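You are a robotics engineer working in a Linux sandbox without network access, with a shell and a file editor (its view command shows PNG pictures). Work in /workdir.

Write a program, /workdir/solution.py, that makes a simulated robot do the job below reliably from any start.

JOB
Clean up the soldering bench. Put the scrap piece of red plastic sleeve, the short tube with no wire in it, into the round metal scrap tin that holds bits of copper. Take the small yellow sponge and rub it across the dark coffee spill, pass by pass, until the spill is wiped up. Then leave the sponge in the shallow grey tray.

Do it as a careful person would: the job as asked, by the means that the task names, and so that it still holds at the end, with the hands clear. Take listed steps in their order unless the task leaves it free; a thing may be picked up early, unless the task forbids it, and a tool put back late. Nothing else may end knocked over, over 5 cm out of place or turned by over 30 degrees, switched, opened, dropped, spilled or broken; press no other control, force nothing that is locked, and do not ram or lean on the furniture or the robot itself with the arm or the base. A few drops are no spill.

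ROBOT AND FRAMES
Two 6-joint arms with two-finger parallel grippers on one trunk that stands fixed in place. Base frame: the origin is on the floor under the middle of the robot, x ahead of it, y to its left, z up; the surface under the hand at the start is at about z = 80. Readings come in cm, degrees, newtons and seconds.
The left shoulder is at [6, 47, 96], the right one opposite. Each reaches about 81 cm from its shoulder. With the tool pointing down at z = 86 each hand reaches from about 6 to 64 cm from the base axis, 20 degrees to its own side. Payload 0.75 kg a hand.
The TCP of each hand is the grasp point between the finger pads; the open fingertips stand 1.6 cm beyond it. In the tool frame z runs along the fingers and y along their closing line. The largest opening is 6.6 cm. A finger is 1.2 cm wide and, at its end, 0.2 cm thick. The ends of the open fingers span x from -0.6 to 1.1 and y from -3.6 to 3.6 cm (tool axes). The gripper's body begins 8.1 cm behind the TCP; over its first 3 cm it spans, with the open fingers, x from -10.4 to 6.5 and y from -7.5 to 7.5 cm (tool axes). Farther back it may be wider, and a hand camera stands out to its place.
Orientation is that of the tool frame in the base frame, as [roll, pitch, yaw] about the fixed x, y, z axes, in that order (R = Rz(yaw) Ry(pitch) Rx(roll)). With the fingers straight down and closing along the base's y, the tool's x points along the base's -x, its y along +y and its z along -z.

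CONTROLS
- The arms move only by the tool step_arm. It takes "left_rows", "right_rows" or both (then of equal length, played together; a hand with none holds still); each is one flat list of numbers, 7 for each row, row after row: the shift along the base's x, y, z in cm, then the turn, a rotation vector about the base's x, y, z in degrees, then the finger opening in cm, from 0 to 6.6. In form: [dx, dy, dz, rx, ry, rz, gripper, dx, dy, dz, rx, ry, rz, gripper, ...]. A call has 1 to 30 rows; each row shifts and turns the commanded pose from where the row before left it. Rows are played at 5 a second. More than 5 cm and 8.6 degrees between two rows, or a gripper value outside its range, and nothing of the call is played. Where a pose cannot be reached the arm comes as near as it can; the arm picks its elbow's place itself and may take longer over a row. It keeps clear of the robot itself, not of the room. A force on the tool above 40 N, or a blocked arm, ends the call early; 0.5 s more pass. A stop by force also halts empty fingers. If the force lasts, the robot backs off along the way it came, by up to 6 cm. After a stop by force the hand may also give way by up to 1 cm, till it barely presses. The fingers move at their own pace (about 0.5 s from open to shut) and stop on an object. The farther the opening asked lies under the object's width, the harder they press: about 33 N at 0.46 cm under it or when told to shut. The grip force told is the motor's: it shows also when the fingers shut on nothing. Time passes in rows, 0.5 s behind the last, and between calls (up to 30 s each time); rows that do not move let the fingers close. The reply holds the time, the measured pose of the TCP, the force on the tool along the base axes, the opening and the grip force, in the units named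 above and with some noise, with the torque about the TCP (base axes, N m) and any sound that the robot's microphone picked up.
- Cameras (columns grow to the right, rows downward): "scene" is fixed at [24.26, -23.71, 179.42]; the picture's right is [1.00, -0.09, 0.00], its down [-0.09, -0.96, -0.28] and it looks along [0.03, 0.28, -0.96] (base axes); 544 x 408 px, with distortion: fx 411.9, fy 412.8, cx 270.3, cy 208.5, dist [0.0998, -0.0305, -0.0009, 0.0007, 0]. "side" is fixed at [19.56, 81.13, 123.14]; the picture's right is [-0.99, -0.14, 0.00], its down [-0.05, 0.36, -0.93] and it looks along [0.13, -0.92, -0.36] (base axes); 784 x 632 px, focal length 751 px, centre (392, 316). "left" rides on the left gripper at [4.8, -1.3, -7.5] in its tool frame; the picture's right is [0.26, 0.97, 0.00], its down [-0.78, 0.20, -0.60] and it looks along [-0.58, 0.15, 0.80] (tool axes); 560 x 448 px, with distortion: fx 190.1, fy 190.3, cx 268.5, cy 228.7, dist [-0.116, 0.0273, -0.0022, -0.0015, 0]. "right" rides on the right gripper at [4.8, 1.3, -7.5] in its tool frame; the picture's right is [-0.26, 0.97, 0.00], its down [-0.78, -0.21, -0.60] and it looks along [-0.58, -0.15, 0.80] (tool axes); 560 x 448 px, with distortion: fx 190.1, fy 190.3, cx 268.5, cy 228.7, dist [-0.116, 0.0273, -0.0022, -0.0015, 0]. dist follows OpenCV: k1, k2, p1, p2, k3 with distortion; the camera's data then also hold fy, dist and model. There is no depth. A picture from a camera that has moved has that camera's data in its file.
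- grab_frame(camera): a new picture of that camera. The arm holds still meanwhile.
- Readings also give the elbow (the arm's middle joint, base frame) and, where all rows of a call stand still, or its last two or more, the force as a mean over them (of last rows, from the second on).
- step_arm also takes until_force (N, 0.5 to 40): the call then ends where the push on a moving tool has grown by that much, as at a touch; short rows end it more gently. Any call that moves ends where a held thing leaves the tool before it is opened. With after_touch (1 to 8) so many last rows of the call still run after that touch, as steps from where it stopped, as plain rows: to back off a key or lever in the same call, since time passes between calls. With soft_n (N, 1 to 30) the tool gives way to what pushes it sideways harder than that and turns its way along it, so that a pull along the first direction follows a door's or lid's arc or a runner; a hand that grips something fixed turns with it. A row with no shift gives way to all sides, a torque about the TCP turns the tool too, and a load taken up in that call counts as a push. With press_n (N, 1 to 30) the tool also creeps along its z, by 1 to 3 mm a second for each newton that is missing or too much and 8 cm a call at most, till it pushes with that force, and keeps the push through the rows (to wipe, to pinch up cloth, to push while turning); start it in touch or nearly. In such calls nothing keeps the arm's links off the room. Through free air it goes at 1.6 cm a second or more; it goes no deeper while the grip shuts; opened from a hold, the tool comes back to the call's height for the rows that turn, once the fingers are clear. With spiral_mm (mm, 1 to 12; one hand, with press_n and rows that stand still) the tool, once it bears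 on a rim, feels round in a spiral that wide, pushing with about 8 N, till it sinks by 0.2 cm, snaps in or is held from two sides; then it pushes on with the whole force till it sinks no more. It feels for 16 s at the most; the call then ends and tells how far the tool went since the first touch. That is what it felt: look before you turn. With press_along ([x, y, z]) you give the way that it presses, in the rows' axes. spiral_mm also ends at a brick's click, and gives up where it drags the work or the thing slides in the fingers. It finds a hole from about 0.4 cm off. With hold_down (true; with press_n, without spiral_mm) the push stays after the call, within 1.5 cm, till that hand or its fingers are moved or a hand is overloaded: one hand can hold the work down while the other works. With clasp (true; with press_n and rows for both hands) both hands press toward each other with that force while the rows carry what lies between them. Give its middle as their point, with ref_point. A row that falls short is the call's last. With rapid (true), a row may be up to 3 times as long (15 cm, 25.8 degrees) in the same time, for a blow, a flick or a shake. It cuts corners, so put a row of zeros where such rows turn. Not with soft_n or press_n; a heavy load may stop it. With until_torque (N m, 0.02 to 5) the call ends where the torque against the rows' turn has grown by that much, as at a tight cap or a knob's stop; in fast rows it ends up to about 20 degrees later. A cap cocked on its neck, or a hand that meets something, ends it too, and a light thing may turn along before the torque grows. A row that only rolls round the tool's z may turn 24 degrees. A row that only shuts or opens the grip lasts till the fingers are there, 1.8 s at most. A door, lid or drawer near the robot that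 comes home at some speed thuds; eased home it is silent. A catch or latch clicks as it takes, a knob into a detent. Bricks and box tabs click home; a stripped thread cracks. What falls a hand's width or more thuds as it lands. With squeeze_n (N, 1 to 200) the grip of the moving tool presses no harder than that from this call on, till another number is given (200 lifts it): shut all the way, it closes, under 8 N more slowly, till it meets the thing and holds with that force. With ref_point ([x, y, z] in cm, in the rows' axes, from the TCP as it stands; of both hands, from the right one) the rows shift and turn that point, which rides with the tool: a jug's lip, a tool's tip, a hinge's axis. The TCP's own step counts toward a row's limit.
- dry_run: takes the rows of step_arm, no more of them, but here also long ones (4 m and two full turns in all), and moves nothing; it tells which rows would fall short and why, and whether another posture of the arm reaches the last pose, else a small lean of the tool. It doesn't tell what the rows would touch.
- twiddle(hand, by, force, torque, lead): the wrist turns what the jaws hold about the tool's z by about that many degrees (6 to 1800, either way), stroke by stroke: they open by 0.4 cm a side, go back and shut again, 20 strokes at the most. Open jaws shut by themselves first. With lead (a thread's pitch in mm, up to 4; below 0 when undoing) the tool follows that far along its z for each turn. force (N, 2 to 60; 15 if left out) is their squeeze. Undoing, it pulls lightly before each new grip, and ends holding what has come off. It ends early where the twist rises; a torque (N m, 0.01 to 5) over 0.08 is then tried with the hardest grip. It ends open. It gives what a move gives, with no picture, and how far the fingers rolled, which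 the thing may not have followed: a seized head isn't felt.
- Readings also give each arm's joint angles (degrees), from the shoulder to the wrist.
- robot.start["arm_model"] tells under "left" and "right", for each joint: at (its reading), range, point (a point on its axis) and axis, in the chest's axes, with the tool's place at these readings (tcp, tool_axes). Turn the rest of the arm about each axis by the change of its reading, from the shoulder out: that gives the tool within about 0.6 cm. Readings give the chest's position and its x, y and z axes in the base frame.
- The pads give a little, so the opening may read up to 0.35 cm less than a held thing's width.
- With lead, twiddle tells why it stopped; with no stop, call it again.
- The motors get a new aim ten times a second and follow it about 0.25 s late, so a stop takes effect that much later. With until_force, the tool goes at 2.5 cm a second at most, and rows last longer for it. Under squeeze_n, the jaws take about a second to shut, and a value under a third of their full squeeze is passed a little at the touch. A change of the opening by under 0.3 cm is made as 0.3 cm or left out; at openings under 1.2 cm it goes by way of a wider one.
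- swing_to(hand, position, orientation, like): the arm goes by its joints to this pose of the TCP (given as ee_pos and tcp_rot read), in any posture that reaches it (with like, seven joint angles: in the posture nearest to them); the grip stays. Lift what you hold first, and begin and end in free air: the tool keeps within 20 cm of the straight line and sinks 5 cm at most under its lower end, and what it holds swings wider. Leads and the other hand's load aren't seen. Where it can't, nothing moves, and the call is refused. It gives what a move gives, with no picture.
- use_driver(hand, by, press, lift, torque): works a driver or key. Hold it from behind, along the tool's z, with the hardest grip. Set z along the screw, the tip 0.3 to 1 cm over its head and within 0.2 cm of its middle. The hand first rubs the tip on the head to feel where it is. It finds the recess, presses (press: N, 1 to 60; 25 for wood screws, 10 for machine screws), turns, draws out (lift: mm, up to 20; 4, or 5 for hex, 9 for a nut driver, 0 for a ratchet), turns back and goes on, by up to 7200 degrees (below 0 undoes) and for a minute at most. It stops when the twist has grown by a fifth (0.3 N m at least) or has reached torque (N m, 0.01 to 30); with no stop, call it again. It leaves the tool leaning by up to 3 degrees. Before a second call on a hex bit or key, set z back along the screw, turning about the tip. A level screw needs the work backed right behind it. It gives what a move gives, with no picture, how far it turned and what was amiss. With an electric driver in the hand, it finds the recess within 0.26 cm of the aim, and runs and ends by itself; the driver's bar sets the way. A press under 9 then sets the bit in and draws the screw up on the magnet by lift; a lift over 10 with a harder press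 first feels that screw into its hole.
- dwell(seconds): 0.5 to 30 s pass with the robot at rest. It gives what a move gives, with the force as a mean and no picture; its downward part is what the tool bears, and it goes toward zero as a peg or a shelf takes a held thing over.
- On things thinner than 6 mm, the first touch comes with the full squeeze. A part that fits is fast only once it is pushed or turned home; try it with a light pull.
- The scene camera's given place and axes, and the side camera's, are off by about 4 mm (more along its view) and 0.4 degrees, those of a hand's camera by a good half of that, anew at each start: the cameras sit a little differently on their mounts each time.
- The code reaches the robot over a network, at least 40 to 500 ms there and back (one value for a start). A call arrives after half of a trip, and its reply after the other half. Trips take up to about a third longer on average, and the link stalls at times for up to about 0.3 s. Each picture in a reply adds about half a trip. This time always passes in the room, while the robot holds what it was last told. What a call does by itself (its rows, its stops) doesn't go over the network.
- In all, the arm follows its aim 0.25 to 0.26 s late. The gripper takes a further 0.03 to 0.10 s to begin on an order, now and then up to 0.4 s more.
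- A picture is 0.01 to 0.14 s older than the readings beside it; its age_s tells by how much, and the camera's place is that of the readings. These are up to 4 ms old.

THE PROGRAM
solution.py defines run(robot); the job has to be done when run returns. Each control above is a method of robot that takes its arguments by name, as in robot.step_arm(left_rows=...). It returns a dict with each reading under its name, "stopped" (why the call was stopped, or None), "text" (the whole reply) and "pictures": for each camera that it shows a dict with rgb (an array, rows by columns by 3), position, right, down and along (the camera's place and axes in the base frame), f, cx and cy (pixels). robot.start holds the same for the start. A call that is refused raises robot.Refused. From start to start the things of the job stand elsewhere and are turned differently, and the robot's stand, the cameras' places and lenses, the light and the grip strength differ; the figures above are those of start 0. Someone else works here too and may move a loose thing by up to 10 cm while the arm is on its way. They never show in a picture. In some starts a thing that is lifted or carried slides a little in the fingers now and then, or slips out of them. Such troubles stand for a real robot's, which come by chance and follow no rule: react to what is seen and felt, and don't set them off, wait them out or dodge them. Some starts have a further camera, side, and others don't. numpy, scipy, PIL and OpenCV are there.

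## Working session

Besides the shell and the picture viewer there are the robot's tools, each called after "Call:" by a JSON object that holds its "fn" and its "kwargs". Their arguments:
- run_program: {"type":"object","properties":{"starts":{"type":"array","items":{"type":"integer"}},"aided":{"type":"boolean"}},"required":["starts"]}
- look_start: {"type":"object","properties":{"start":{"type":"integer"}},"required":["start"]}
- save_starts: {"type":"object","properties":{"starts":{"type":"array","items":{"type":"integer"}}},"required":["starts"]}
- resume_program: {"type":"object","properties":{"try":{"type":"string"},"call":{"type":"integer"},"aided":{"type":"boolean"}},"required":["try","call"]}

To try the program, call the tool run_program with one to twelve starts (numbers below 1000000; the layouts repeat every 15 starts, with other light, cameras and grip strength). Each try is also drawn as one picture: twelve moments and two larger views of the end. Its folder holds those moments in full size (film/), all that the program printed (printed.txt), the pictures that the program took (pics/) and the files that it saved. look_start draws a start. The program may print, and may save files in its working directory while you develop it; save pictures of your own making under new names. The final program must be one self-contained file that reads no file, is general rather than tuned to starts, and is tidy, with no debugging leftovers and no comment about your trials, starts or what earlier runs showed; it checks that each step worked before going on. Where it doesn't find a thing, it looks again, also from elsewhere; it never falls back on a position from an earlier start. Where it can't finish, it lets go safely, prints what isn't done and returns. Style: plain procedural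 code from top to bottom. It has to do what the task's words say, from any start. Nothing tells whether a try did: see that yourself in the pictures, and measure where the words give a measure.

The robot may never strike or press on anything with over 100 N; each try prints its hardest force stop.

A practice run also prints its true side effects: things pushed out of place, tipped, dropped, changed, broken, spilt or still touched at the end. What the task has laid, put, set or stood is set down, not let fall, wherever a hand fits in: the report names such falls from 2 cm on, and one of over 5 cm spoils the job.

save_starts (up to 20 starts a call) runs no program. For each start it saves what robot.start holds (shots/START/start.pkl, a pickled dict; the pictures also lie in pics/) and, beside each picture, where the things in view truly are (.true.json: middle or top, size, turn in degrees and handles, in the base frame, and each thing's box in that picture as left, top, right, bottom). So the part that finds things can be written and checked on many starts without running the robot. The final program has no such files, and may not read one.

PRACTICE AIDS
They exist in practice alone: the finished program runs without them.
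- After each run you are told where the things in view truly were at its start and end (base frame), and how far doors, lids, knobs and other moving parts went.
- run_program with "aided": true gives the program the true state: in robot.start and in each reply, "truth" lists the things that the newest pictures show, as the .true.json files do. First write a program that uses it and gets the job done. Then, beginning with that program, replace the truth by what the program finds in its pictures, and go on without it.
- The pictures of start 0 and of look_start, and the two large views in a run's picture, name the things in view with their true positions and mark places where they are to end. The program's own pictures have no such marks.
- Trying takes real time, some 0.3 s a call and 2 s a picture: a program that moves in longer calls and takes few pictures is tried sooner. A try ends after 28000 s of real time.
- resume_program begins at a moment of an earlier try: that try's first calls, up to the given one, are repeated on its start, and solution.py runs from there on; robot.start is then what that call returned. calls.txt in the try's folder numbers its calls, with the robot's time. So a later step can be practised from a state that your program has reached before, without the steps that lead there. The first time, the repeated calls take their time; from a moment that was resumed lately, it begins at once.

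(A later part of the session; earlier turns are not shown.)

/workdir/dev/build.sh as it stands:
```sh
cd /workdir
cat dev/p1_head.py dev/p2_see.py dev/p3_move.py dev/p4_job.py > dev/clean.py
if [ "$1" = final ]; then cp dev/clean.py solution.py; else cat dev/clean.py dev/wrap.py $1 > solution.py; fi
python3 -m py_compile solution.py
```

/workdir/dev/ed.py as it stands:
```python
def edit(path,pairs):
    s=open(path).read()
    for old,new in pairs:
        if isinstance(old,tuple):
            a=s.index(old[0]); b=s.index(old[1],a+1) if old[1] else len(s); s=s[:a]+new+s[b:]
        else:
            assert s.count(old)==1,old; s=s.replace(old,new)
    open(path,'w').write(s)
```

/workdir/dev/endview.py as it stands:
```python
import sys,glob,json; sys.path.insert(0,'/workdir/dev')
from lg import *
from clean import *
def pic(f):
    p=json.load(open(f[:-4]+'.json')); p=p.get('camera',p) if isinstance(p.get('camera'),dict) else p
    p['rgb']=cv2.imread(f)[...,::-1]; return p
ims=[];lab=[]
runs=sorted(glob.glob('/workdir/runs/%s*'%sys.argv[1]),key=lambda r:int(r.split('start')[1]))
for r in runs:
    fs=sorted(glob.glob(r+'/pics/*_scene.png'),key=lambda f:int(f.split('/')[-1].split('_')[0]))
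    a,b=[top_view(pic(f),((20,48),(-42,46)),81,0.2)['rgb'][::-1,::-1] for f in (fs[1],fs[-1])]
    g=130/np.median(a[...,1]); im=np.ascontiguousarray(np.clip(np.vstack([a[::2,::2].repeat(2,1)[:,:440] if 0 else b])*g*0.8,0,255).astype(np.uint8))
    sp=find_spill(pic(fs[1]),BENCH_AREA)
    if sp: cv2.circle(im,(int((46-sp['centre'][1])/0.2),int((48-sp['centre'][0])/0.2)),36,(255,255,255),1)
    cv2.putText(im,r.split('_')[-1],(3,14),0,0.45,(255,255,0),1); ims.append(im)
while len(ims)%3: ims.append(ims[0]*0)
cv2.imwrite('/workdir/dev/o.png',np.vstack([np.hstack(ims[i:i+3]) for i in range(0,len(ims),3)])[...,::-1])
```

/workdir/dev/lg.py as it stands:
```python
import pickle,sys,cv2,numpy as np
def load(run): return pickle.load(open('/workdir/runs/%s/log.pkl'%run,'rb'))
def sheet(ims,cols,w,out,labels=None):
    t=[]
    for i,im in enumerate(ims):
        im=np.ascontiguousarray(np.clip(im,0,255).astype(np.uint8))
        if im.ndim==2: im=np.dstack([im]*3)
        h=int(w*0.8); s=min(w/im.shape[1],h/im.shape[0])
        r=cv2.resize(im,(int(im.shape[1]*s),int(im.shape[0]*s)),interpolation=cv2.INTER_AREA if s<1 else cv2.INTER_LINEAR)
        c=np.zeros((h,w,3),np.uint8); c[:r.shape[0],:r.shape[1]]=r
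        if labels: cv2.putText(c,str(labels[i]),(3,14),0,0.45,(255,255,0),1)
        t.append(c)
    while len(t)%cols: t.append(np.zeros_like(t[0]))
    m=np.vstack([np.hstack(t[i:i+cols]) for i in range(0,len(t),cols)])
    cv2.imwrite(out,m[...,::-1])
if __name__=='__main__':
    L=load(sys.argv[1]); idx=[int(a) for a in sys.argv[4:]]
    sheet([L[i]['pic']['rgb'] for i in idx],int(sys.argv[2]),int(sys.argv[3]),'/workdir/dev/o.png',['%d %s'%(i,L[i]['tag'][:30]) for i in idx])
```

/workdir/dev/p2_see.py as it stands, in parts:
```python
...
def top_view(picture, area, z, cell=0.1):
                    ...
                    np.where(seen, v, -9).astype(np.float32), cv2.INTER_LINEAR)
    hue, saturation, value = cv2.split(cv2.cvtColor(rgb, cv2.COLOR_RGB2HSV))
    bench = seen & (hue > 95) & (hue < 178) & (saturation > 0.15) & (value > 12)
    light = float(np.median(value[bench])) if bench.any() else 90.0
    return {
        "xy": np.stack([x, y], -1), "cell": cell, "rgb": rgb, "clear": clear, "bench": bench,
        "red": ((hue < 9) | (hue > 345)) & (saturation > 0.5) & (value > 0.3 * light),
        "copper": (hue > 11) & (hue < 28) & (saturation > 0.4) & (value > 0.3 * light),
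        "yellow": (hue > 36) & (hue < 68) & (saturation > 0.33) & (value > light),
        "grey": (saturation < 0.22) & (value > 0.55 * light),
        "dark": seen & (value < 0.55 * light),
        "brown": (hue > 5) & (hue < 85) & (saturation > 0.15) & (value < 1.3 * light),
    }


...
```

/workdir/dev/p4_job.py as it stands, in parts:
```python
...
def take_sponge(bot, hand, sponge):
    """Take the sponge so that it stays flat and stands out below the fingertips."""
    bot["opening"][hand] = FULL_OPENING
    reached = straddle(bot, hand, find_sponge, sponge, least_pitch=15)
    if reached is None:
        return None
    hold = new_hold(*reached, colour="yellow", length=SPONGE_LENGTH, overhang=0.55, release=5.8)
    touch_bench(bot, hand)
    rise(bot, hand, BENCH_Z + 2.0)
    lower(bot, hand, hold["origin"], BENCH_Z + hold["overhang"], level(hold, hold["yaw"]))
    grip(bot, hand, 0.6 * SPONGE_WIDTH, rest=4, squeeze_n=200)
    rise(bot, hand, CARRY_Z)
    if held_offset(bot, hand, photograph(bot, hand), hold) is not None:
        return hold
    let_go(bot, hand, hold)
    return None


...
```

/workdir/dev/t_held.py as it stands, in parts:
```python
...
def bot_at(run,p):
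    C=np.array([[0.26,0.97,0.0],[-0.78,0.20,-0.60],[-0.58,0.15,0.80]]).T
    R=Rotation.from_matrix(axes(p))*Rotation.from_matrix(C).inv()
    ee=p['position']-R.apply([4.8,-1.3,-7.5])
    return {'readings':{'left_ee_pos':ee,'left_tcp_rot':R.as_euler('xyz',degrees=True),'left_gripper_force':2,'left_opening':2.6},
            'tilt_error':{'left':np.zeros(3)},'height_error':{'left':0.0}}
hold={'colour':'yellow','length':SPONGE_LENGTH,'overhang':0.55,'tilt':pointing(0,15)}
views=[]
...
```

```bash
cd /workdir && cp solution.py dev/final_run014.py && cat > /tmp/e3.py <<'EOF'
import sys; sys.path.insert(0,'dev')
from ed import edit
edit('dev/p2_see.py',[('''    return {
        "xy": np.stack([x, y], -1),''','''    yellowish = (hue > 36) & (hue < 68) & (saturation > 0.33)
    return {
        "xy": np.stack([x, y], -1),'''),
('''        "yellow": (hue > 36) & (hue < 68) & (saturation > 0.33) & (value > light),
''','''        "yellow": yellowish & (value > light),
        "shaded_yellow": yellowish & (value > 0.5 * light),
''')])
edit('dev/p4_job.py',[('colour="yellow"','colour="shaded_yellow"')])
EOF
python3 /tmp/e3.py && bash dev/build.sh && for m in plain moves slips late; do python3 dev/mock.py $m | tail -1; done; bash dev/build.sh final && sed -i "s/'colour':'yellow'/'colour':'shaded_yellow'/" dev/t_held.py && python3 dev/t_held.py | grep "250010\|None" | cut -c1-120; diff dev/final_run014.py solution.py; awk 'length>120' solution.py | wc -l
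```

```text
plain end t307 {'sleeve': [26.4, -28.7, 82.1], 'tin': [26.5, -28.6, 80.0], 'sponge': [33.0, 22.8, 83.0], 'tray': [33.0, 23.0, 82.0]} wet max 0.000
moves end t345 {'sleeve': [24.5, -19.6, 82.1], 'tin': [24.7, -19.5, 80.0], 'sponge': [35.7, 36.0, 83.0], 'tray': [36.0, 36.0, 82.0]} wet max 0.001
slips end t467 {'sleeve': [31.8, -26.0, 82.1], 'tin': [31.7, -25.9, 80.0], 'sponge': [37.0, 28.0, 83.0], 'tray': [38.0, 28.0, 82.0]} wet max 0.000
late end t330 {'sleeve': [32.8, -41.8, 82.1], 'tin': [32.7, -41.5, 80.0], 'sponge': [37.6, 37.0, 83.0], 'tray': [38.0, 37.0, 82.0]} wet max 0.001
014_start250010 [-0.0, -0.0, -0.0, -0.0, -0.0]
61a62
>     yellowish = (hue > 36) & (hue < 68) & (saturation > 0.33)
66c67,68
<         "yellow": (hue > 36) & (hue < 68) & (saturation > 0.33) & (value > light),
---
>         "yellow": yellowish & (value > light),
>         "shaded_yellow": yellowish & (value > 0.5 * light),
523c525
<     hold = new_hold(*reached, colour="yellow", length=SPONGE_LENGTH, overhang=0.55, release=5.8)
---
>     hold = new_hold(*reached, colour="shaded_yellow", length=SPONGE_LENGTH, overhang=0.55, release=5.8)
0
```

Call:
{"fn": "run_program", "kwargs": {"starts": [3005,4503,6008,7510,9004,10509,12012,13513,15014,16500,18002,19511], "aided": false}}

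```text
start 3005: the program ran to its end; ended at 295 s after 208 calls; force stops 0; side effects: none; picture: runs/015_start3005/film.png
truly, at the start (base frame, cm): insulating sleeve middle [44.9, -12.7, 80.7], turned 9.0 degrees; scrap tin middle [34.8, -21.9, 82.5], turned 43.0 degrees; tip sponge middle [52.0, 19.0, 80.9]; cooling tray middle [33.0, 28.0, 83.0], turned 0.0 degrees; copper cable lug middle [34.0, -21.0, 80.9], turned 43.0 degrees; copper cable lug middle [35.7, -22.7, 80.9], turned 43.0 degrees; circuit board middle [52.1, -8.0, 80.7], turned -90.0 degrees; unstripped lead middle [51.2, -25.0, 80.8], turned -92.0 degrees; circuit board middle [51.9, 3.1, 80.7], turned -89.0 degrees; unstripped lead middle [54.9, -25.2, 80.8], turned -90.0 degrees; stripped lead middle [59.5, -6.0, 80.8], turned -87.0 degrees; unstripped lead middle [59.0, -25.1, 80.8], turned -89.0 degrees; sample bench second drawer middle [35.2, -18.3, 66.6], slid to 0.0 (shut 0.0, open 32.0); unstripped lead middle [62.9, -25.1, 80.8], turned -94.0 degrees; brass wool tip cleaner middle [69.0, -4.0, 81.6], turned -90.0 degrees; terminated lead middle [51.0, -45.1, 80.8], turned -89.0 degrees
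truly, at the end (base frame, cm): insulating sleeve middle [34.5, -22.3, 81.6], turned 41.0 degrees; scrap tin middle [34.8, -21.9, 82.5], turned 42.0 degrees; tip sponge middle [33.5, 28.3, 83.2]; cooling tray middle [32.7, 28.2, 83.0], turned -1.0 degrees; long-nose pliers middle [28.8, 50.3, 80.7], turned -82.0 degrees; terminated lead middle [51.0, -45.1, 80.8], turned -89.0 degrees; ribbon jumper middle [50.8, -64.9, 80.4], turned -91.0 degrees; copper cable lug middle [35.6, -23.1, 80.9], turned 42.0 degrees; terminated lead middle [55.2, -45.0, 80.8], turned -92.0 degrees; copper cable lug middle [33.8, -21.0, 80.9], turned 42.0 degrees; ribbon jumper middle [55.1, -65.1, 80.4], turned -86.0 degrees; gland nut middle [52.0, -78.0, 84.5], turned -80.0 degrees
truly, parts that move: sample bench second drawer slides from 0 (shut) to 320 (open) mm: 0 at the start, 0 to 0 on the way, 0 at the end; ultrasonic splicer emergency stop slides from 0 (shut) to 8 (open) mm: 0 at the start, 0 to 0 on the way, 0 at the end; soldering station temp dial turns from 0 (shut) to 140 (open) degrees: 70 at the start, 70 to 70 on the way, 70 at the end; sample bench first drawer slides from 0 (shut) to 320 (open) mm: 0 at the start, 0 to 0 on the way, 0 at the end; soldering station power switch turns from -7 (shut) to 7 (open) degrees: -7 at the start, -7 to -7 on the way, -7 at the end

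start 4503: the program ran to its end; ended at 333 s after 226 calls; force stops 0; side effects: none; picture: runs/015_start4503/film.png
truly, at the start (base frame, cm): insulating sleeve middle [44.0, -28.0, 80.7], turned -169.0 degrees; scrap tin middle [30.2, -31.9, 82.5], turned -146.0 degrees; tip sponge middle [52.0, 14.0, 80.9]; cooling tray middle [33.0, 23.0, 83.0], turned 0.0 degrees; copper cable lug middle [29.5, -30.9, 80.9], turned -146.0 degrees; copper cable lug middle [30.8, -32.9, 80.9], turned -146.0 degrees; unstripped lead middle [51.2, -30.0, 80.8], turned -92.0 degrees; circuit board middle [52.1, -13.0, 80.7], turned -90.0 degrees; unstripped lead middle [54.9, -30.2, 80.8], turned -90.0 degrees; unstripped lead middle [59.0, -30.1, 80.8], turned -89.0 degrees; circuit board middle [51.9, -1.9, 80.7], turned -89.0 degrees; stripped lead middle [59.5, -11.0, 80.8], turned -87.0 degrees; unstripped lead middle [62.9, -30.1, 80.8], turned -94.0 degrees; terminated lead middle [51.0, -50.1, 80.8], turned -90.0 degrees; terminated lead middle [55.2, -50.0, 80.8], turned -92.0 degrees; brass wool tip cleaner middle [69.0, -9.0, 81.6], turned -90.0 degrees
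truly, at the end (base frame, cm): insulating sleeve middle [29.9, -32.3, 81.6], turned -140.0 degrees; scrap tin middle [30.2, -31.9, 82.5], turned -146.0 degrees; tip sponge middle [33.0, 23.0, 83.2]; cooling tray middle [32.6, 23.4, 83.0], turned -1.0 degrees; long-nose pliers middle [28.8, 45.3, 80.7], turned -82.0 degrees; copper cable lug middle [30.7, -33.1, 80.9], turned -146.0 degrees; copper cable lug middle [29.5, -30.9, 80.9], turned -146.0 degrees; terminated lead middle [51.0, -50.1, 80.8], turned -90.0 degrees; terminated lead middle [55.2, -50.0, 80.8], turned -92.0 degrees; ribbon jumper middle [50.8, -69.9, 80.4], turned -91.0 degrees; terminated lead middle [58.9, -50.2, 80.8], turned -88.0 degrees; ribbon jumper middle [55.1, -70.1, 80.4], turned -86.0 degrees
truly, parts that move: ultrasonic splicer emergency stop slides from 0 (shut) to 8 (open) mm: 0 at the start, 0 to 0 on the way, 0 at the end; soldering station temp dial turns from 0 (shut) to 140 (open) degrees: 70 at the start, 70 to 70 on the way, 70 at the end

start 6008: the program ran to its end; ended at 306 s after 200 calls; force stops 0; side effects: none; picture: runs/015_start6008/film.png
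truly, at the start (base frame, cm): insulating sleeve middle [37.3, -13.3, 80.7], turned 145.0 degrees; scrap tin middle [32.5, -26.3, 82.5], turned -36.0 degrees; tip sponge middle [52.0, 19.0, 80.9]; cooling tray middle [33.0, 28.0, 83.0], turned 0.0 degrees; copper cable lug middle [33.2, -25.4, 80.9], turned -36.0 degrees; copper cable lug middle [31.8, -27.3, 80.9], turned -36.0 degrees; unstripped lead middle [51.2, -25.0, 80.8], turned -92.0 degrees; circuit board middle [51.9, 3.1, 80.7], turned -89.0 degrees; circuit board middle [52.1, -8.0, 80.7], turned -90.0 degrees; unstripped lead middle [54.9, -25.2, 80.8], turned -90.0 degrees; unstripped lead middle [59.0, -25.1, 80.8], turned -89.0 degrees; stripped lead middle [59.5, -6.0, 80.8], turned -87.0 degrees; unstripped lead middle [62.9, -25.1, 80.8], turned -94.0 degrees; terminated lead middle [51.0, -45.1, 80.8], turned -89.0 degrees; terminated lead middle [55.2, -45.0, 80.8], turned -92.0 degrees; soldering iron cord middle [70.8, 15.1, 81.0]
truly, at the end (base frame, cm): insulating sleeve middle [32.6, -27.0, 81.7], turned -137.0 degrees; scrap tin middle [32.5, -26.3, 82.5], turned -36.0 degrees; tip sponge middle [33.2, 28.0, 83.2]; cooling tray middle [32.5, 28.4, 83.0], turned 0.0 degrees; long-nose pliers middle [28.8, 50.3, 80.7], turned -82.0 degrees; copper cable lug middle [31.3, -27.2, 80.9], turned -37.0 degrees; terminated lead middle [51.0, -45.1, 80.8], turned -89.0 degrees; copper cable lug middle [33.2, -25.3, 80.9], turned -36.0 degrees; ribbon jumper middle [50.8, -64.9, 80.4], turned -91.0 degrees; terminated lead middle [55.2, -45.0, 80.8], turned -92.0 degrees; ribbon jumper middle [55.1, -65.1, 80.4], turned -86.0 degrees; terminated lead middle [58.9, -45.2, 80.8], turned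 -88.0 degrees; gland nut middle [52.0, -78.0, 84.5], turned -80.0 degrees
truly, parts that move: soldering station temp dial turns from 0 (shut) to 140 (open) degrees: 70 at the start, 70 to 70 on the way, 70 at the end; soldering station power switch turns from -7 (shut) to 7 (open) degrees: -7 at the start, -7 to -7 on the way, -7 at the end

start 7510: the program ran to its end; ended at 334 s after 201 calls; force stops 0; side effects: none; picture: runs/015_start7510/film.png
truly, at the start (base frame, cm): insulating sleeve middle [33.6, -21.8, 80.7], turned 89.0 degrees; scrap tin middle [37.3, -33.6, 82.5], turned -98.0 degrees; tip sponge middle [52.0, 19.0, 80.9]; cooling tray middle [33.0, 28.0, 83.0], turned 0.0 degrees; copper cable lug middle [36.1, -33.5, 80.9], turned -98.0 degrees; copper cable lug middle [38.5, -33.8, 80.9], turned -98.0 degrees; unstripped lead middle [51.2, -25.0, 80.8], turned -92.0 degrees; circuit board middle [52.1, -8.0, 80.7], turned -90.0 degrees; unstripped lead middle [54.9, -25.2, 80.8], turned -90.0 degrees; circuit board middle [51.9, 3.1, 80.7], turned -89.0 degrees; unstripped lead middle [59.0, -25.1, 80.8], turned -89.0 degrees; stripped lead middle [59.5, -6.0, 80.8], turned -87.0 degrees; unstripped lead middle [62.9, -25.1, 80.8], turned -94.0 degrees; terminated lead middle [51.0, -45.1, 80.8], turned -89.0 degrees; terminated lead middle [55.2, -45.0, 80.8], turned -92.0 degrees
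truly, at the end (base frame, cm): insulating sleeve middle [36.8, -33.8, 81.9], turned 23.0 degrees; scrap tin middle [37.3, -33.6, 82.5], turned -98.0 degrees; tip sponge middle [33.9, 27.4, 83.2]; cooling tray middle [32.9, 28.1, 83.0], turned 0.0 degrees; long-nose pliers middle [28.8, 50.3, 80.7], turned -82.0 degrees; copper cable lug middle [35.7, -33.3, 80.9], turned -97.0 degrees; copper cable lug middle [38.5, -33.8, 80.9], turned -98.0 degrees; terminated lead middle [51.0, -45.1, 80.8], turned -89.0 degrees; ribbon jumper middle [50.8, -64.9, 80.4], turned -91.0 degrees; terminated lead middle [55.2, -45.0, 80.8], turned -92.0 degrees; ribbon jumper middle [55.1, -65.1, 80.4], turned -86.0 degrees; gland nut middle [52.0, -78.0, 84.5], turned -80.0 degrees; terminated lead middle [58.9, -45.2, 80.8], turned -88.0 degrees
truly, parts that move: ultrasonic splicer emergency stop slides from 0 (shut) to 8 (open) mm: 0 at the start, 0 to 0 on the way, 0 at the end; soldering station temp dial turns from 0 (shut) to 140 (open) degrees: 70 at the start, 70 to 70 on the way, 70 at the end; soldering station power switch turns from -7 (shut) to 7 (open) degrees: -7 at the start, -7 to -7 on the way, -7 at the end

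start 9004: the program ran to its end; ended at 299 s after 204 calls; force stops 0; side effects: none; picture: runs/015_start9004/film.png
truly, at the start (base frame, cm): insulating sleeve middle [38.6, -11.6, 80.7], turned -22.0 degrees; scrap tin middle [26.5, -28.6, 82.5], turned 174.0 degrees; tip sponge middle [52.0, 14.0, 80.9]; cooling tray middle [33.0, 23.0, 83.0], turned 0.0 degrees; copper cable lug middle [26.6, -27.4, 80.9], turned 174.0 degrees; copper cable lug middle [26.3, -29.8, 80.9], turned 174.0 degrees; circuit board middle [51.9, -1.9, 80.7], turned -89.0 degrees; circuit board middle [52.1, -13.0, 80.7], turned -90.0 degrees; unstripped lead middle [51.2, -30.0, 80.8], turned -92.0 degrees; stripped lead middle [59.5, -11.0, 80.8], turned -87.0 degrees; unstripped lead middle [54.9, -30.2, 80.8], turned -90.0 degrees; long-nose pliers middle [28.8, 45.3, 80.7], turned -82.0 degrees
truly, at the end (base frame, cm): insulating sleeve middle [26.6, -29.4, 82.1], turned 41.0 degrees; scrap tin middle [26.5, -28.6, 82.5], turned 174.0 degrees; tip sponge middle [31.6, 23.3, 83.2]; cooling tray middle [32.7, 23.3, 83.0], turned 0.0 degrees; long-nose pliers middle [28.8, 45.3, 80.7], turned -82.0 degrees; copper cable lug middle [26.2, -30.0, 80.9], turned 174.0 degrees; copper cable lug middle [26.6, -27.4, 80.9], turned 174.0 degrees; terminated lead middle [51.0, -50.1, 80.8], turned -89.0 degrees; terminated lead middle [55.2, -50.0, 80.8], turned -92.0 degrees; ribbon jumper middle [50.8, -69.9, 80.4], turned -91.0 degrees; terminated lead middle [58.9, -50.2, 80.8], turned -88.0 degrees
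truly, parts that move: ultrasonic splicer emergency stop slides from 0 (shut) to 8 (open) mm: 0 at the start, 0 to 0 on the way, 0 at the end; soldering station temp dial turns from 0 (shut) to 140 (open) degrees: 70 at the start, 70 to 70 on the way, 70 at the end

start 10509: the program ran to its end; ended at 328 s after 210 calls; force stops 0; side effects: none; picture: runs/015_start10509/film.png
truly, at the start (base frame, cm): insulating sleeve middle [26.4, -5.8, 80.7], turned 133.0 degrees; scrap tin middle [36.9, -17.4, 82.5], turned 48.0 degrees; tip sponge middle [52.0, 24.0, 80.9]; cooling tray middle [33.0, 33.0, 83.0], turned 0.0 degrees; copper cable lug middle [36.0, -16.6, 80.9], turned 48.0 degrees; copper cable lug middle [37.8, -18.2, 80.9], turned 48.0 degrees; circuit board middle [52.1, -3.0, 80.7], turned -90.0 degrees; insulating tape roll middle [31.0, 34.0, 80.9], turned -147.0 degrees; unstripped lead middle [51.2, -20.0, 80.8], turned -92.0 degrees; circuit board middle [51.9, 8.1, 80.7], turned -89.0 degrees; unstripped lead middle [54.9, -20.2, 80.8], turned -90.0 degrees; stripped lead middle [59.5, -1.0, 80.8], turned -87.0 degrees; unstripped lead middle [59.0, -20.1, 80.8], turned -89.0 degrees; sample bench second drawer middle [35.2, -13.3, 66.6], slid to 0.0 (shut 0.0, open 32.0); unstripped lead middle [62.9, -20.1, 80.8], turned -94.0 degrees; brass wool tip cleaner middle [69.0, 1.0, 81.6], turned -90.0 degrees
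truly, at the end (base frame, cm): insulating sleeve middle [36.7, -17.6, 81.7], turned 48.0 degrees; scrap tin middle [36.9, -17.4, 82.5], turned 48.0 degrees; tip sponge middle [32.8, 33.4, 83.2]; cooling tray middle [32.7, 33.1, 83.0], turned 0.0 degrees; long-nose pliers middle [28.8, 55.3, 80.7], turned -82.0 degrees; insulating tape roll middle [31.0, 34.0, 80.9], turned -147.0 degrees; ribbon jumper middle [50.8, -59.9, 80.4], turned -91.0 degrees; terminated lead middle [51.0, -40.1, 80.8], turned -90.0 degrees; gland nut middle [52.0, -73.0, 84.5], turned -80.0 degrees; ribbon jumper middle [55.1, -60.1, 80.4], turned -86.0 degrees; terminated lead middle [55.2, -40.0, 80.8], turned -92.0 degrees; cable gland middle [52.0, -73.0, 81.7], turned -80.0 degrees; sample bench third drawer middle [35.2, -62.8, 66.6], slid to 0.0 (shut 0.0, open 32.0); copper cable lug middle [37.8, -18.2, 80.9], turned 48.0 degrees
truly, parts that move: sample bench second drawer slides from 0 (shut) to 320 (open) mm: 0 at the start, 0 to 0 on the way, 0 at the end; sample bench third drawer slides from 0 (shut) to 320 (open) mm: 0 at the start, 0 to 0 on the way, 0 at the end; soldering station temp dial turns from 0 (shut) to 140 (open) degrees: 70 at the start, 70 to 70 on the way, 70 at the end; sample bench first drawer slides from 0 (shut) to 320 (open) mm: 0 at the start, 0 to 0 on the way, 0 at the end; soldering station power switch turns from -7 (shut) to 7 (open) degrees: -7 at the start, -7 to -7 on the way, -7 at the end

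start 12012: the program ran to its end; ended at 325 s after 225 calls; force stops 0; side effects: none; picture: runs/015_start12012/film.png
truly, at the start (base frame, cm): insulating sleeve middle [44.0, -9.6, 80.7], turned -58.0 degrees; scrap tin middle [27.7, -12.5, 82.5], turned 53.0 degrees; tip sponge middle [52.0, 19.0, 80.9]; cooling tray middle [33.0, 28.0, 83.0], turned 0.0 degrees; copper cable lug middle [28.7, -13.2, 80.9], turned 53.0 degrees; copper cable lug middle [26.8, -11.8, 80.9], turned 53.0 degrees; insulating tape roll middle [31.0, 29.0, 80.9], turned -147.0 degrees; circuit board middle [52.1, -8.0, 80.7], turned -90.0 degrees; circuit board middle [51.9, 3.1, 80.7], turned -89.0 degrees; unstripped lead middle [51.2, -25.0, 80.8], turned -92.0 degrees; stripped lead middle [59.5, -6.0, 80.8], turned -87.0 degrees; unstripped lead middle [54.9, -25.2, 80.8], turned -90.0 degrees; unstripped lead middle [59.0, -25.1, 80.8], turned -89.0 degrees; sample bench second drawer middle [35.2, -18.3, 66.6], slid to 0.0 (shut 0.0, open 32.0); long-nose pliers middle [28.8, 50.3, 80.7], turned -82.0 degrees; unstripped lead middle [62.9, -25.1, 80.8], turned -94.0 degrees
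truly, at the end (base frame, cm): insulating sleeve middle [27.6, -13.0, 81.2], turned -126.0 degrees; scrap tin middle [27.7, -12.5, 82.5], turned 53.0 degrees; tip sponge middle [33.0, 28.3, 83.2]; cooling tray middle [32.6, 28.1, 83.0], turned 0.0 degrees; long-nose pliers middle [28.8, 50.3, 80.7], turned -82.0 degrees; insulating tape roll middle [31.0, 29.0, 80.9], turned -147.0 degrees; terminated lead middle [51.0, -45.1, 80.8], turned -90.0 degrees; ribbon jumper middle [50.8, -64.9, 80.4], turned -91.0 degrees; terminated lead middle [55.2, -45.0, 80.8], turned -92.0 degrees; ribbon jumper middle [55.1, -65.1, 80.4], turned -86.0 degrees; terminated lead middle [58.9, -45.2, 80.8], turned -88.0 degrees; ultrasonic splicer emergency stop middle [27.0, 90.0, 85.8], slid to 0.0 (shut 0.0, open 0.8)
truly, parts that move: sample bench second drawer slides from 0 (shut) to 320 (open) mm: 0 at the start, 0 to 0 on the way, 0 at the end; ultrasonic splicer emergency stop slides from 0 (shut) to 8 (open) mm: 0 at the start, 0 to 0 on the way, 0 at the end; soldering station temp dial turns from 0 (shut) to 140 (open) degrees: 70 at the start, 70 to 70 on the way, 70 at the end; sample bench first drawer slides from 0 (shut) to 320 (open) mm: 0 at the start, 0 to 0 on the way, 0 at the end; soldering station power switch turns from -7 (shut) to 7 (open) degrees: -7 at the start, -7 to -7 on the way, -7 at the end

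start 13513: the program ran to its end; ended at 318 s after 211 calls; force stops 0; side effects: none; picture: runs/015_start13513/film.png
truly, at the start (base frame, cm): insulating sleeve middle [24.1, -9.5, 80.7], turned -5.0 degrees; scrap tin middle [33.5, -13.0, 82.5], turned 171.0 degrees; tip sponge middle [52.0, 19.0, 80.9]; cooling tray middle [33.0, 28.0, 83.0], turned 0.0 degrees; copper cable lug middle [33.6, -11.8, 80.9], turned 171.0 degrees; copper cable lug middle [33.3, -14.2, 80.9], turned 171.0 degrees; circuit board middle [52.1, -8.0, 80.7], turned -90.0 degrees; unstripped lead middle [51.2, -25.0, 80.8], turned -92.0 degrees; circuit board middle [51.9, 3.1, 80.7], turned -89.0 degrees; unstripped lead middle [54.9, -25.2, 80.8], turned -90.0 degrees; stripped lead middle [59.5, -6.0, 80.8], turned -87.0 degrees; unstripped lead middle [59.0, -25.1, 80.8], turned -89.0 degrees; sample bench second drawer middle [35.2, -18.3, 66.6], slid to 0.0 (shut 0.0, open 32.0); sample bench first drawer middle [35.2, 31.3, 66.6], slid to 0.0 (shut 0.0, open 32.0); long-nose pliers middle [28.8, 50.3, 80.7], turned -82.0 degrees; unstripped lead middle [62.9, -25.1, 80.8], turned -94.0 degrees
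truly, at the end (base frame, cm): insulating sleeve middle [33.3, -13.5, 81.9], turned 52.0 degrees; scrap tin middle [33.5, -13.0, 82.5], turned 171.0 degrees; tip sponge middle [33.3, 28.1, 83.2]; cooling tray middle [32.5, 28.3, 83.0], turned 0.0 degrees; long-nose pliers middle [28.8, 50.3, 80.7], turned -82.0 degrees; terminated lead middle [51.0, -45.1, 80.8], turned -89.0 degrees; ribbon jumper middle [50.8, -64.9, 80.4], turned -91.0 degrees; terminated lead middle [55.2, -45.0, 80.8], turned -92.0 degrees; ribbon jumper middle [55.1, -65.1, 80.4], turned -86.0 degrees; gland nut middle [52.0, -78.0, 84.5], turned -80.0 degrees; terminated lead middle [58.9, -45.2, 80.8], turned -88.0 degrees
truly, parts that move: sample bench second drawer slides from 0 (shut) to 320 (open) mm: 0 at the start, 0 to 0 on the way, 0 at the end; sample bench first drawer slides from 0 (shut) to 320 (open) mm: 0 at the start, 0 to 0 on the way, 0 at the end; soldering station temp dial turns from 0 (shut) to 140 (open) degrees: 70 at the start, 70 to 70 on the way, 70 at the end; soldering station power switch turns from -7 (shut) to 7 (open) degrees: -7 at the start, -7 to -7 on the way, -7 at the end

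start 15014: the program ran to its end; ended at 332 s after 205 calls; force stops 0; side effects: none; picture: runs/015_start15014/film.png
truly, at the start (base frame, cm): insulating sleeve middle [41.7, -3.6, 80.7], turned -37.0 degrees; scrap tin middle [30.1, -14.7, 82.5], turned -144.0 degrees; tip sponge middle [52.0, 19.0, 80.9]; cooling tray middle [33.0, 28.0, 83.0], turned 0.0 degrees; copper cable lug middle [29.4, -13.8, 80.9], turned -144.0 degrees; copper cable lug middle [30.8, -15.7, 80.9], turned -144.0 degrees; circuit board middle [52.1, -8.0, 80.7], turned -90.0 degrees; insulating tape roll middle [31.0, 29.0, 80.9], turned -147.0 degrees; unstripped lead middle [51.2, -25.0, 80.8], turned -92.0 degrees; unstripped lead middle [54.9, -25.2, 80.8], turned -90.0 degrees; circuit board middle [51.9, 3.1, 80.7], turned -89.0 degrees; stripped lead middle [59.5, -6.0, 80.8], turned -87.0 degrees; unstripped lead middle [59.0, -25.1, 80.8], turned -89.0 degrees; sample bench second drawer middle [35.2, -18.2, 66.6], slid to 0.0 (shut 0.0, open 32.0); unstripped lead middle [62.9, -25.1, 80.8], turned -94.0 degrees; terminated lead middle [51.0, -45.1, 80.8], turned -89.0 degrees
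truly, at the end (base frame, cm): insulating sleeve middle [30.0, -15.1, 81.2], turned 33.0 degrees; scrap tin middle [30.1, -14.7, 82.5], turned -144.0 degrees; tip sponge middle [33.2, 27.8, 83.2]; cooling tray middle [32.5, 28.4, 83.0], turned -1.0 degrees; long-nose pliers middle [28.8, 50.3, 80.7], turned -82.0 degrees; insulating tape roll middle [31.0, 29.0, 80.9], turned -147.0 degrees; terminated lead middle [51.0, -45.1, 80.8], turned -89.0 degrees; ribbon jumper middle [50.8, -64.9, 80.4], turned -91.0 degrees; terminated lead middle [55.2, -45.0, 80.8], turned -92.0 degrees; ribbon jumper middle [55.1, -65.1, 80.4], turned -86.0 degrees; gland nut middle [52.0, -78.0, 84.5], turned -80.0 degrees
truly, parts that move: sample bench second drawer slides from 0 (shut) to 320 (open) mm: 0 at the start, 0 to 0 on the way, 0 at the end; ultrasonic splicer emergency stop slides from 0 (shut) to 8 (open) mm: 0 at the start, 0 to 0 on the way, 0 at the end; soldering station temp dial turns from 0 (shut) to 140 (open) degrees: 70 at the start, 70 to 70 on the way, 70 at the end; sample bench first drawer slides from 0 (shut) to 320 (open) mm: 0 at the start, 0 to 0 on the way, 0 at the end; soldering station power switch turns from -7 (shut) to 7 (open) degrees: -7 at the start, -7 to -7 on the way, -7 at the end

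start 16500: the program ran to its end; ended at 309 s after 207 calls; force stops 0; side effects: none; picture: runs/015_start16500/film.png
truly, at the start (base frame, cm): insulating sleeve middle [43.6, -22.6, 80.7], turned -60.0 degrees; scrap tin middle [29.9, -26.8, 82.5], turned 165.0 degrees; tip sponge middle [52.0, 19.0, 80.9]; cooling tray middle [33.0, 28.0, 83.0], turned 0.0 degrees; copper cable lug middle [30.1, -25.6, 80.9], turned 165.0 degrees; circuit board middle [51.9, 3.1, 80.7], turned -89.0 degrees; copper cable lug middle [29.5, -28.0, 80.9], turned 165.0 degrees; circuit board middle [52.1, -8.0, 80.7], turned -90.0 degrees; stripped lead middle [59.5, -6.0, 80.8], turned -87.0 degrees; sample bench first drawer middle [35.2, 31.2, 66.6], slid to 0.0 (shut 0.0, open 32.0); unstripped lead middle [51.2, -25.0, 80.8], turned -92.0 degrees; unstripped lead middle [54.9, -25.2, 80.8], turned -90.0 degrees; long-nose pliers middle [28.8, 50.3, 80.7], turned -82.0 degrees
truly, at the end (base frame, cm): insulating sleeve middle [29.6, -27.1, 81.9], turned -146.0 degrees; scrap tin middle [29.9, -26.8, 82.5], turned 165.0 degrees; tip sponge middle [33.3, 27.5, 83.2]; cooling tray middle [32.5, 28.4, 83.0], turned -1.0 degrees; long-nose pliers middle [28.8, 50.3, 80.7], turned -82.0 degrees; copper cable lug middle [29.6, -28.4, 80.9], turned 164.0 degrees; copper cable lug middle [30.2, -25.6, 80.9], turned 165.0 degrees; ribbon jumper middle [50.8, -64.9, 80.4], turned -91.0 degrees; ribbon jumper middle [55.1, -65.1, 80.4], turned -86.0 degrees; ultrasonic splicer emergency stop middle [27.0, 90.0, 85.8], slid to 0.0 (shut 0.0, open 0.8)
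truly, parts that move: sample bench first drawer slides from 0 (shut) to 320 (open) mm: 0 at the start, 0 to 0 on the way, 0 at the end; ultrasonic splicer emergency stop slides from 0 (shut) to 8 (open) mm: 0 at the start, 0 to 0 on the way, 0 at the end; soldering station temp dial turns from 0 (shut) to 140 (open) degrees: 70 at the start, 70 to 70 on the way, 70 at the end; soldering station power switch turns from -7 (shut) to 7 (open) degrees: -7 at the start, -7 to -7 on the way, -7 at the end

start 18002: the program ran to its end; ended at 336 s after 223 calls; force stops 0; side effects: none; picture: runs/015_start18002/film.png
truly, at the start (base frame, cm): insulating sleeve middle [30.3, -8.4, 80.7], turned 44.0 degrees; scrap tin middle [45.5, -20.6, 82.5], turned -155.0 degrees; tip sponge middle [57.0, 19.0, 80.9]; cooling tray middle [38.0, 28.0, 83.0], turned 0.0 degrees; insulating tape roll middle [36.0, 29.0, 80.9], turned -147.0 degrees; copper cable lug middle [45.0, -19.5, 80.9], turned -155.0 degrees; copper cable lug middle [46.0, -21.7, 80.9], turned -155.0 degrees; circuit board middle [57.1, -8.0, 80.7], turned -90.0 degrees; circuit board middle [56.9, 3.1, 80.7], turned -89.0 degrees; unstripped lead middle [56.2, -25.0, 80.8], turned -92.0 degrees; unstripped lead middle [59.9, -25.2, 80.8], turned -90.0 degrees; stripped lead middle [64.5, -6.0, 80.8], turned -87.0 degrees; long-nose pliers middle [33.8, 50.3, 80.7], turned -82.0 degrees; unstripped lead middle [64.0, -25.1, 80.8], turned -89.0 degrees; unstripped lead middle [67.9, -25.1, 80.8], turned -94.0 degrees; hot air wand middle [77.0, 36.0, 85.6], turned 0.0 degrees
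truly, at the end (base frame, cm): insulating sleeve middle [45.4, -20.8, 81.7], turned 29.0 degrees; scrap tin middle [45.5, -20.6, 82.5], turned -155.0 degrees; tip sponge middle [37.6, 27.9, 83.2]; cooling tray middle [37.4, 28.3, 83.0], turned -2.0 degrees; long-nose pliers middle [33.8, 50.3, 80.7], turned -82.0 degrees; insulating tape roll middle [36.0, 29.0, 80.9], turned -147.0 degrees; terminated lead middle [56.0, -45.1, 80.8], turned -89.0 degrees; ribbon jumper middle [55.8, -64.9, 80.4], turned -91.0 degrees; ultrasonic splicer emergency stop middle [32.0, 90.0, 85.8], slid to 0.0 (shut 0.0, open 0.8)
truly, parts that move: ultrasonic splicer emergency stop slides from 0 (shut) to 8 (open) mm: 0 at the start, 0 to 0 on the way, 0 at the end; sample bench second drawer slides from 0 (shut) to 320 (open) mm: 0 at the start, 0 to 0 on the way, 0 at the end; soldering station temp dial turns from 0 (shut) to 140 (open) degrees: 70 at the start, 70 to 70 on the way, 70 at the end; soldering station power switch turns from -7 (shut) to 7 (open) degrees: -7 at the start, -7 to -7 on the way, -7 at the end

start 19511: the program ran to its end; ended at 325 s after 215 calls; force stops 0; side effects: none; picture: runs/015_start19511/film.png
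truly, at the start (base frame, cm): insulating sleeve middle [46.7, -2.0, 80.7], turned -94.0 degrees; scrap tin middle [41.2, -23.6, 82.5], turned 167.0 degrees; tip sponge middle [57.0, 24.0, 80.9]; cooling tray middle [38.0, 33.0, 83.0], turned 0.0 degrees; copper cable lug middle [41.4, -22.4, 80.9], turned 167.0 degrees; copper cable lug middle [40.9, -24.8, 80.9], turned 167.0 degrees; circuit board middle [57.1, -3.0, 80.7], turned -90.0 degrees; unstripped lead middle [56.2, -20.0, 80.8], turned -92.0 degrees; circuit board middle [56.9, 8.1, 80.7], turned -89.0 degrees; unstripped lead middle [59.9, -20.2, 80.8], turned -90.0 degrees; insulating tape roll middle [36.0, 34.0, 80.9], turned -147.0 degrees; stripped lead middle [64.5, -1.0, 80.8], turned -87.0 degrees; sample bench second drawer middle [40.2, -13.3, 66.6], slid to 0.0 (shut 0.0, open 32.0); unstripped lead middle [64.0, -20.1, 80.8], turned -89.0 degrees; unstripped lead middle [67.9, -20.1, 80.8], turned -94.0 degrees
truly, at the end (base frame, cm): insulating sleeve middle [40.9, -24.3, 81.9], turned -148.0 degrees; scrap tin middle [40.9, -23.9, 82.5], turned 166.0 degrees; tip sponge middle [38.4, 32.9, 83.2]; cooling tray middle [37.6, 33.2, 83.0], turned 0.0 degrees; long-nose pliers middle [33.8, 55.3, 80.7], turned -82.0 degrees; insulating tape roll middle [35.9, 34.0, 80.9], turned -147.0 degrees; copper cable lug middle [40.8, -25.3, 80.9], turned 166.0 degrees; ribbon jumper middle [55.8, -59.9, 80.4], turned -91.0 degrees; copper cable lug middle [41.1, -22.7, 80.9], turned 166.0 degrees; terminated lead middle [56.0, -40.1, 80.8], turned -90.0 degrees
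truly, parts that move: sample bench second drawer slides from 0 (shut) to 320 (open) mm: 0 at the start, 0 to 0 on the way, 0 at the end; soldering station temp dial turns from 0 (shut) to 140 (open) degrees: 70 at the start, 70 to 70 on the way, 70 at the end; sample bench first drawer slides from 0 (shut) to 320 (open) mm: 0 at the start, 0 to 0 on the way, 0 at the end; soldering station power switch turns from -7 (shut) to 7 (open) degrees: -7 at the start, -7 to -7 on the way, -7 at the end
```

```bash
cd /workdir && cmp solution.py dev/clean.py && cmp solution.py runs/015_start3005/solution.py && echo "solution.py is the clean build that was tried" && python3 dev/endview.py 015; for r in runs/015_start*; do echo "${r#runs/015_} printed=$(wc -c < $r/printed.txt) pics=$(ls $r/pics/*.png | wc -l)"; done | paste -sd' '
```

```text
solution.py is the clean build that was tried
start10509 printed=0 pics=21 start12012 printed=0 pics=21 start13513 printed=0 pics=21 start15014 printed=0 pics=21 start16500 printed=0 pics=21 start18002 printed=0 pics=21 start19511 printed=0 pics=21 start3005 printed=0 pics=21 start4503 printed=0 pics=21 start6008 printed=0 pics=21 start7510 printed=0 pics=21 start9004 printed=0 pics=21
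```

View /workdir/dev/o.png

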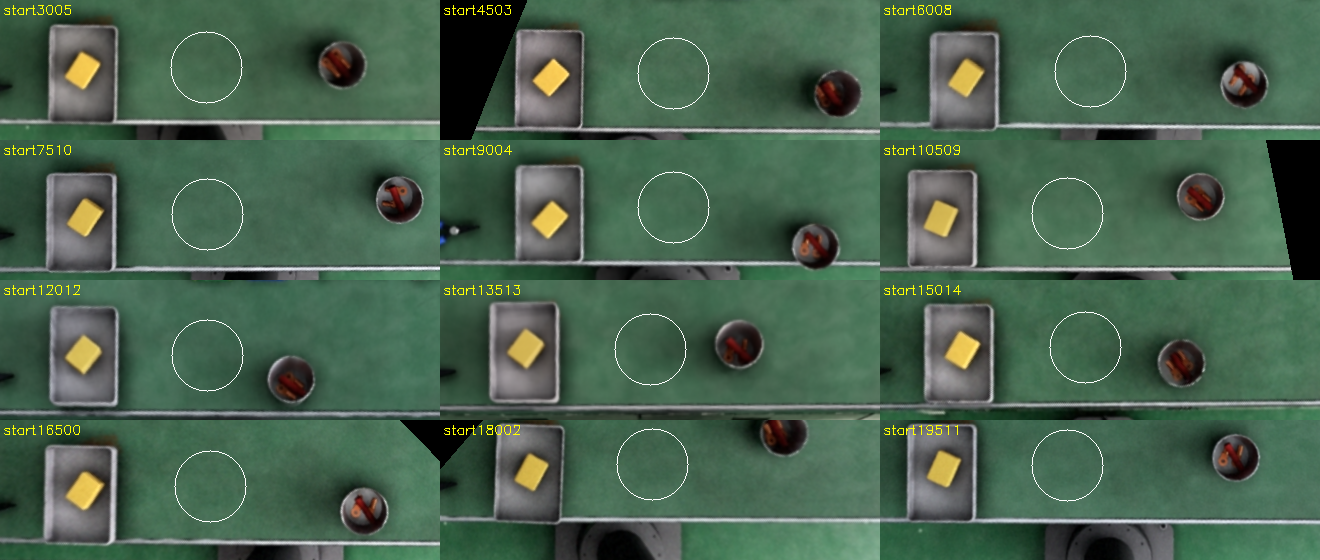

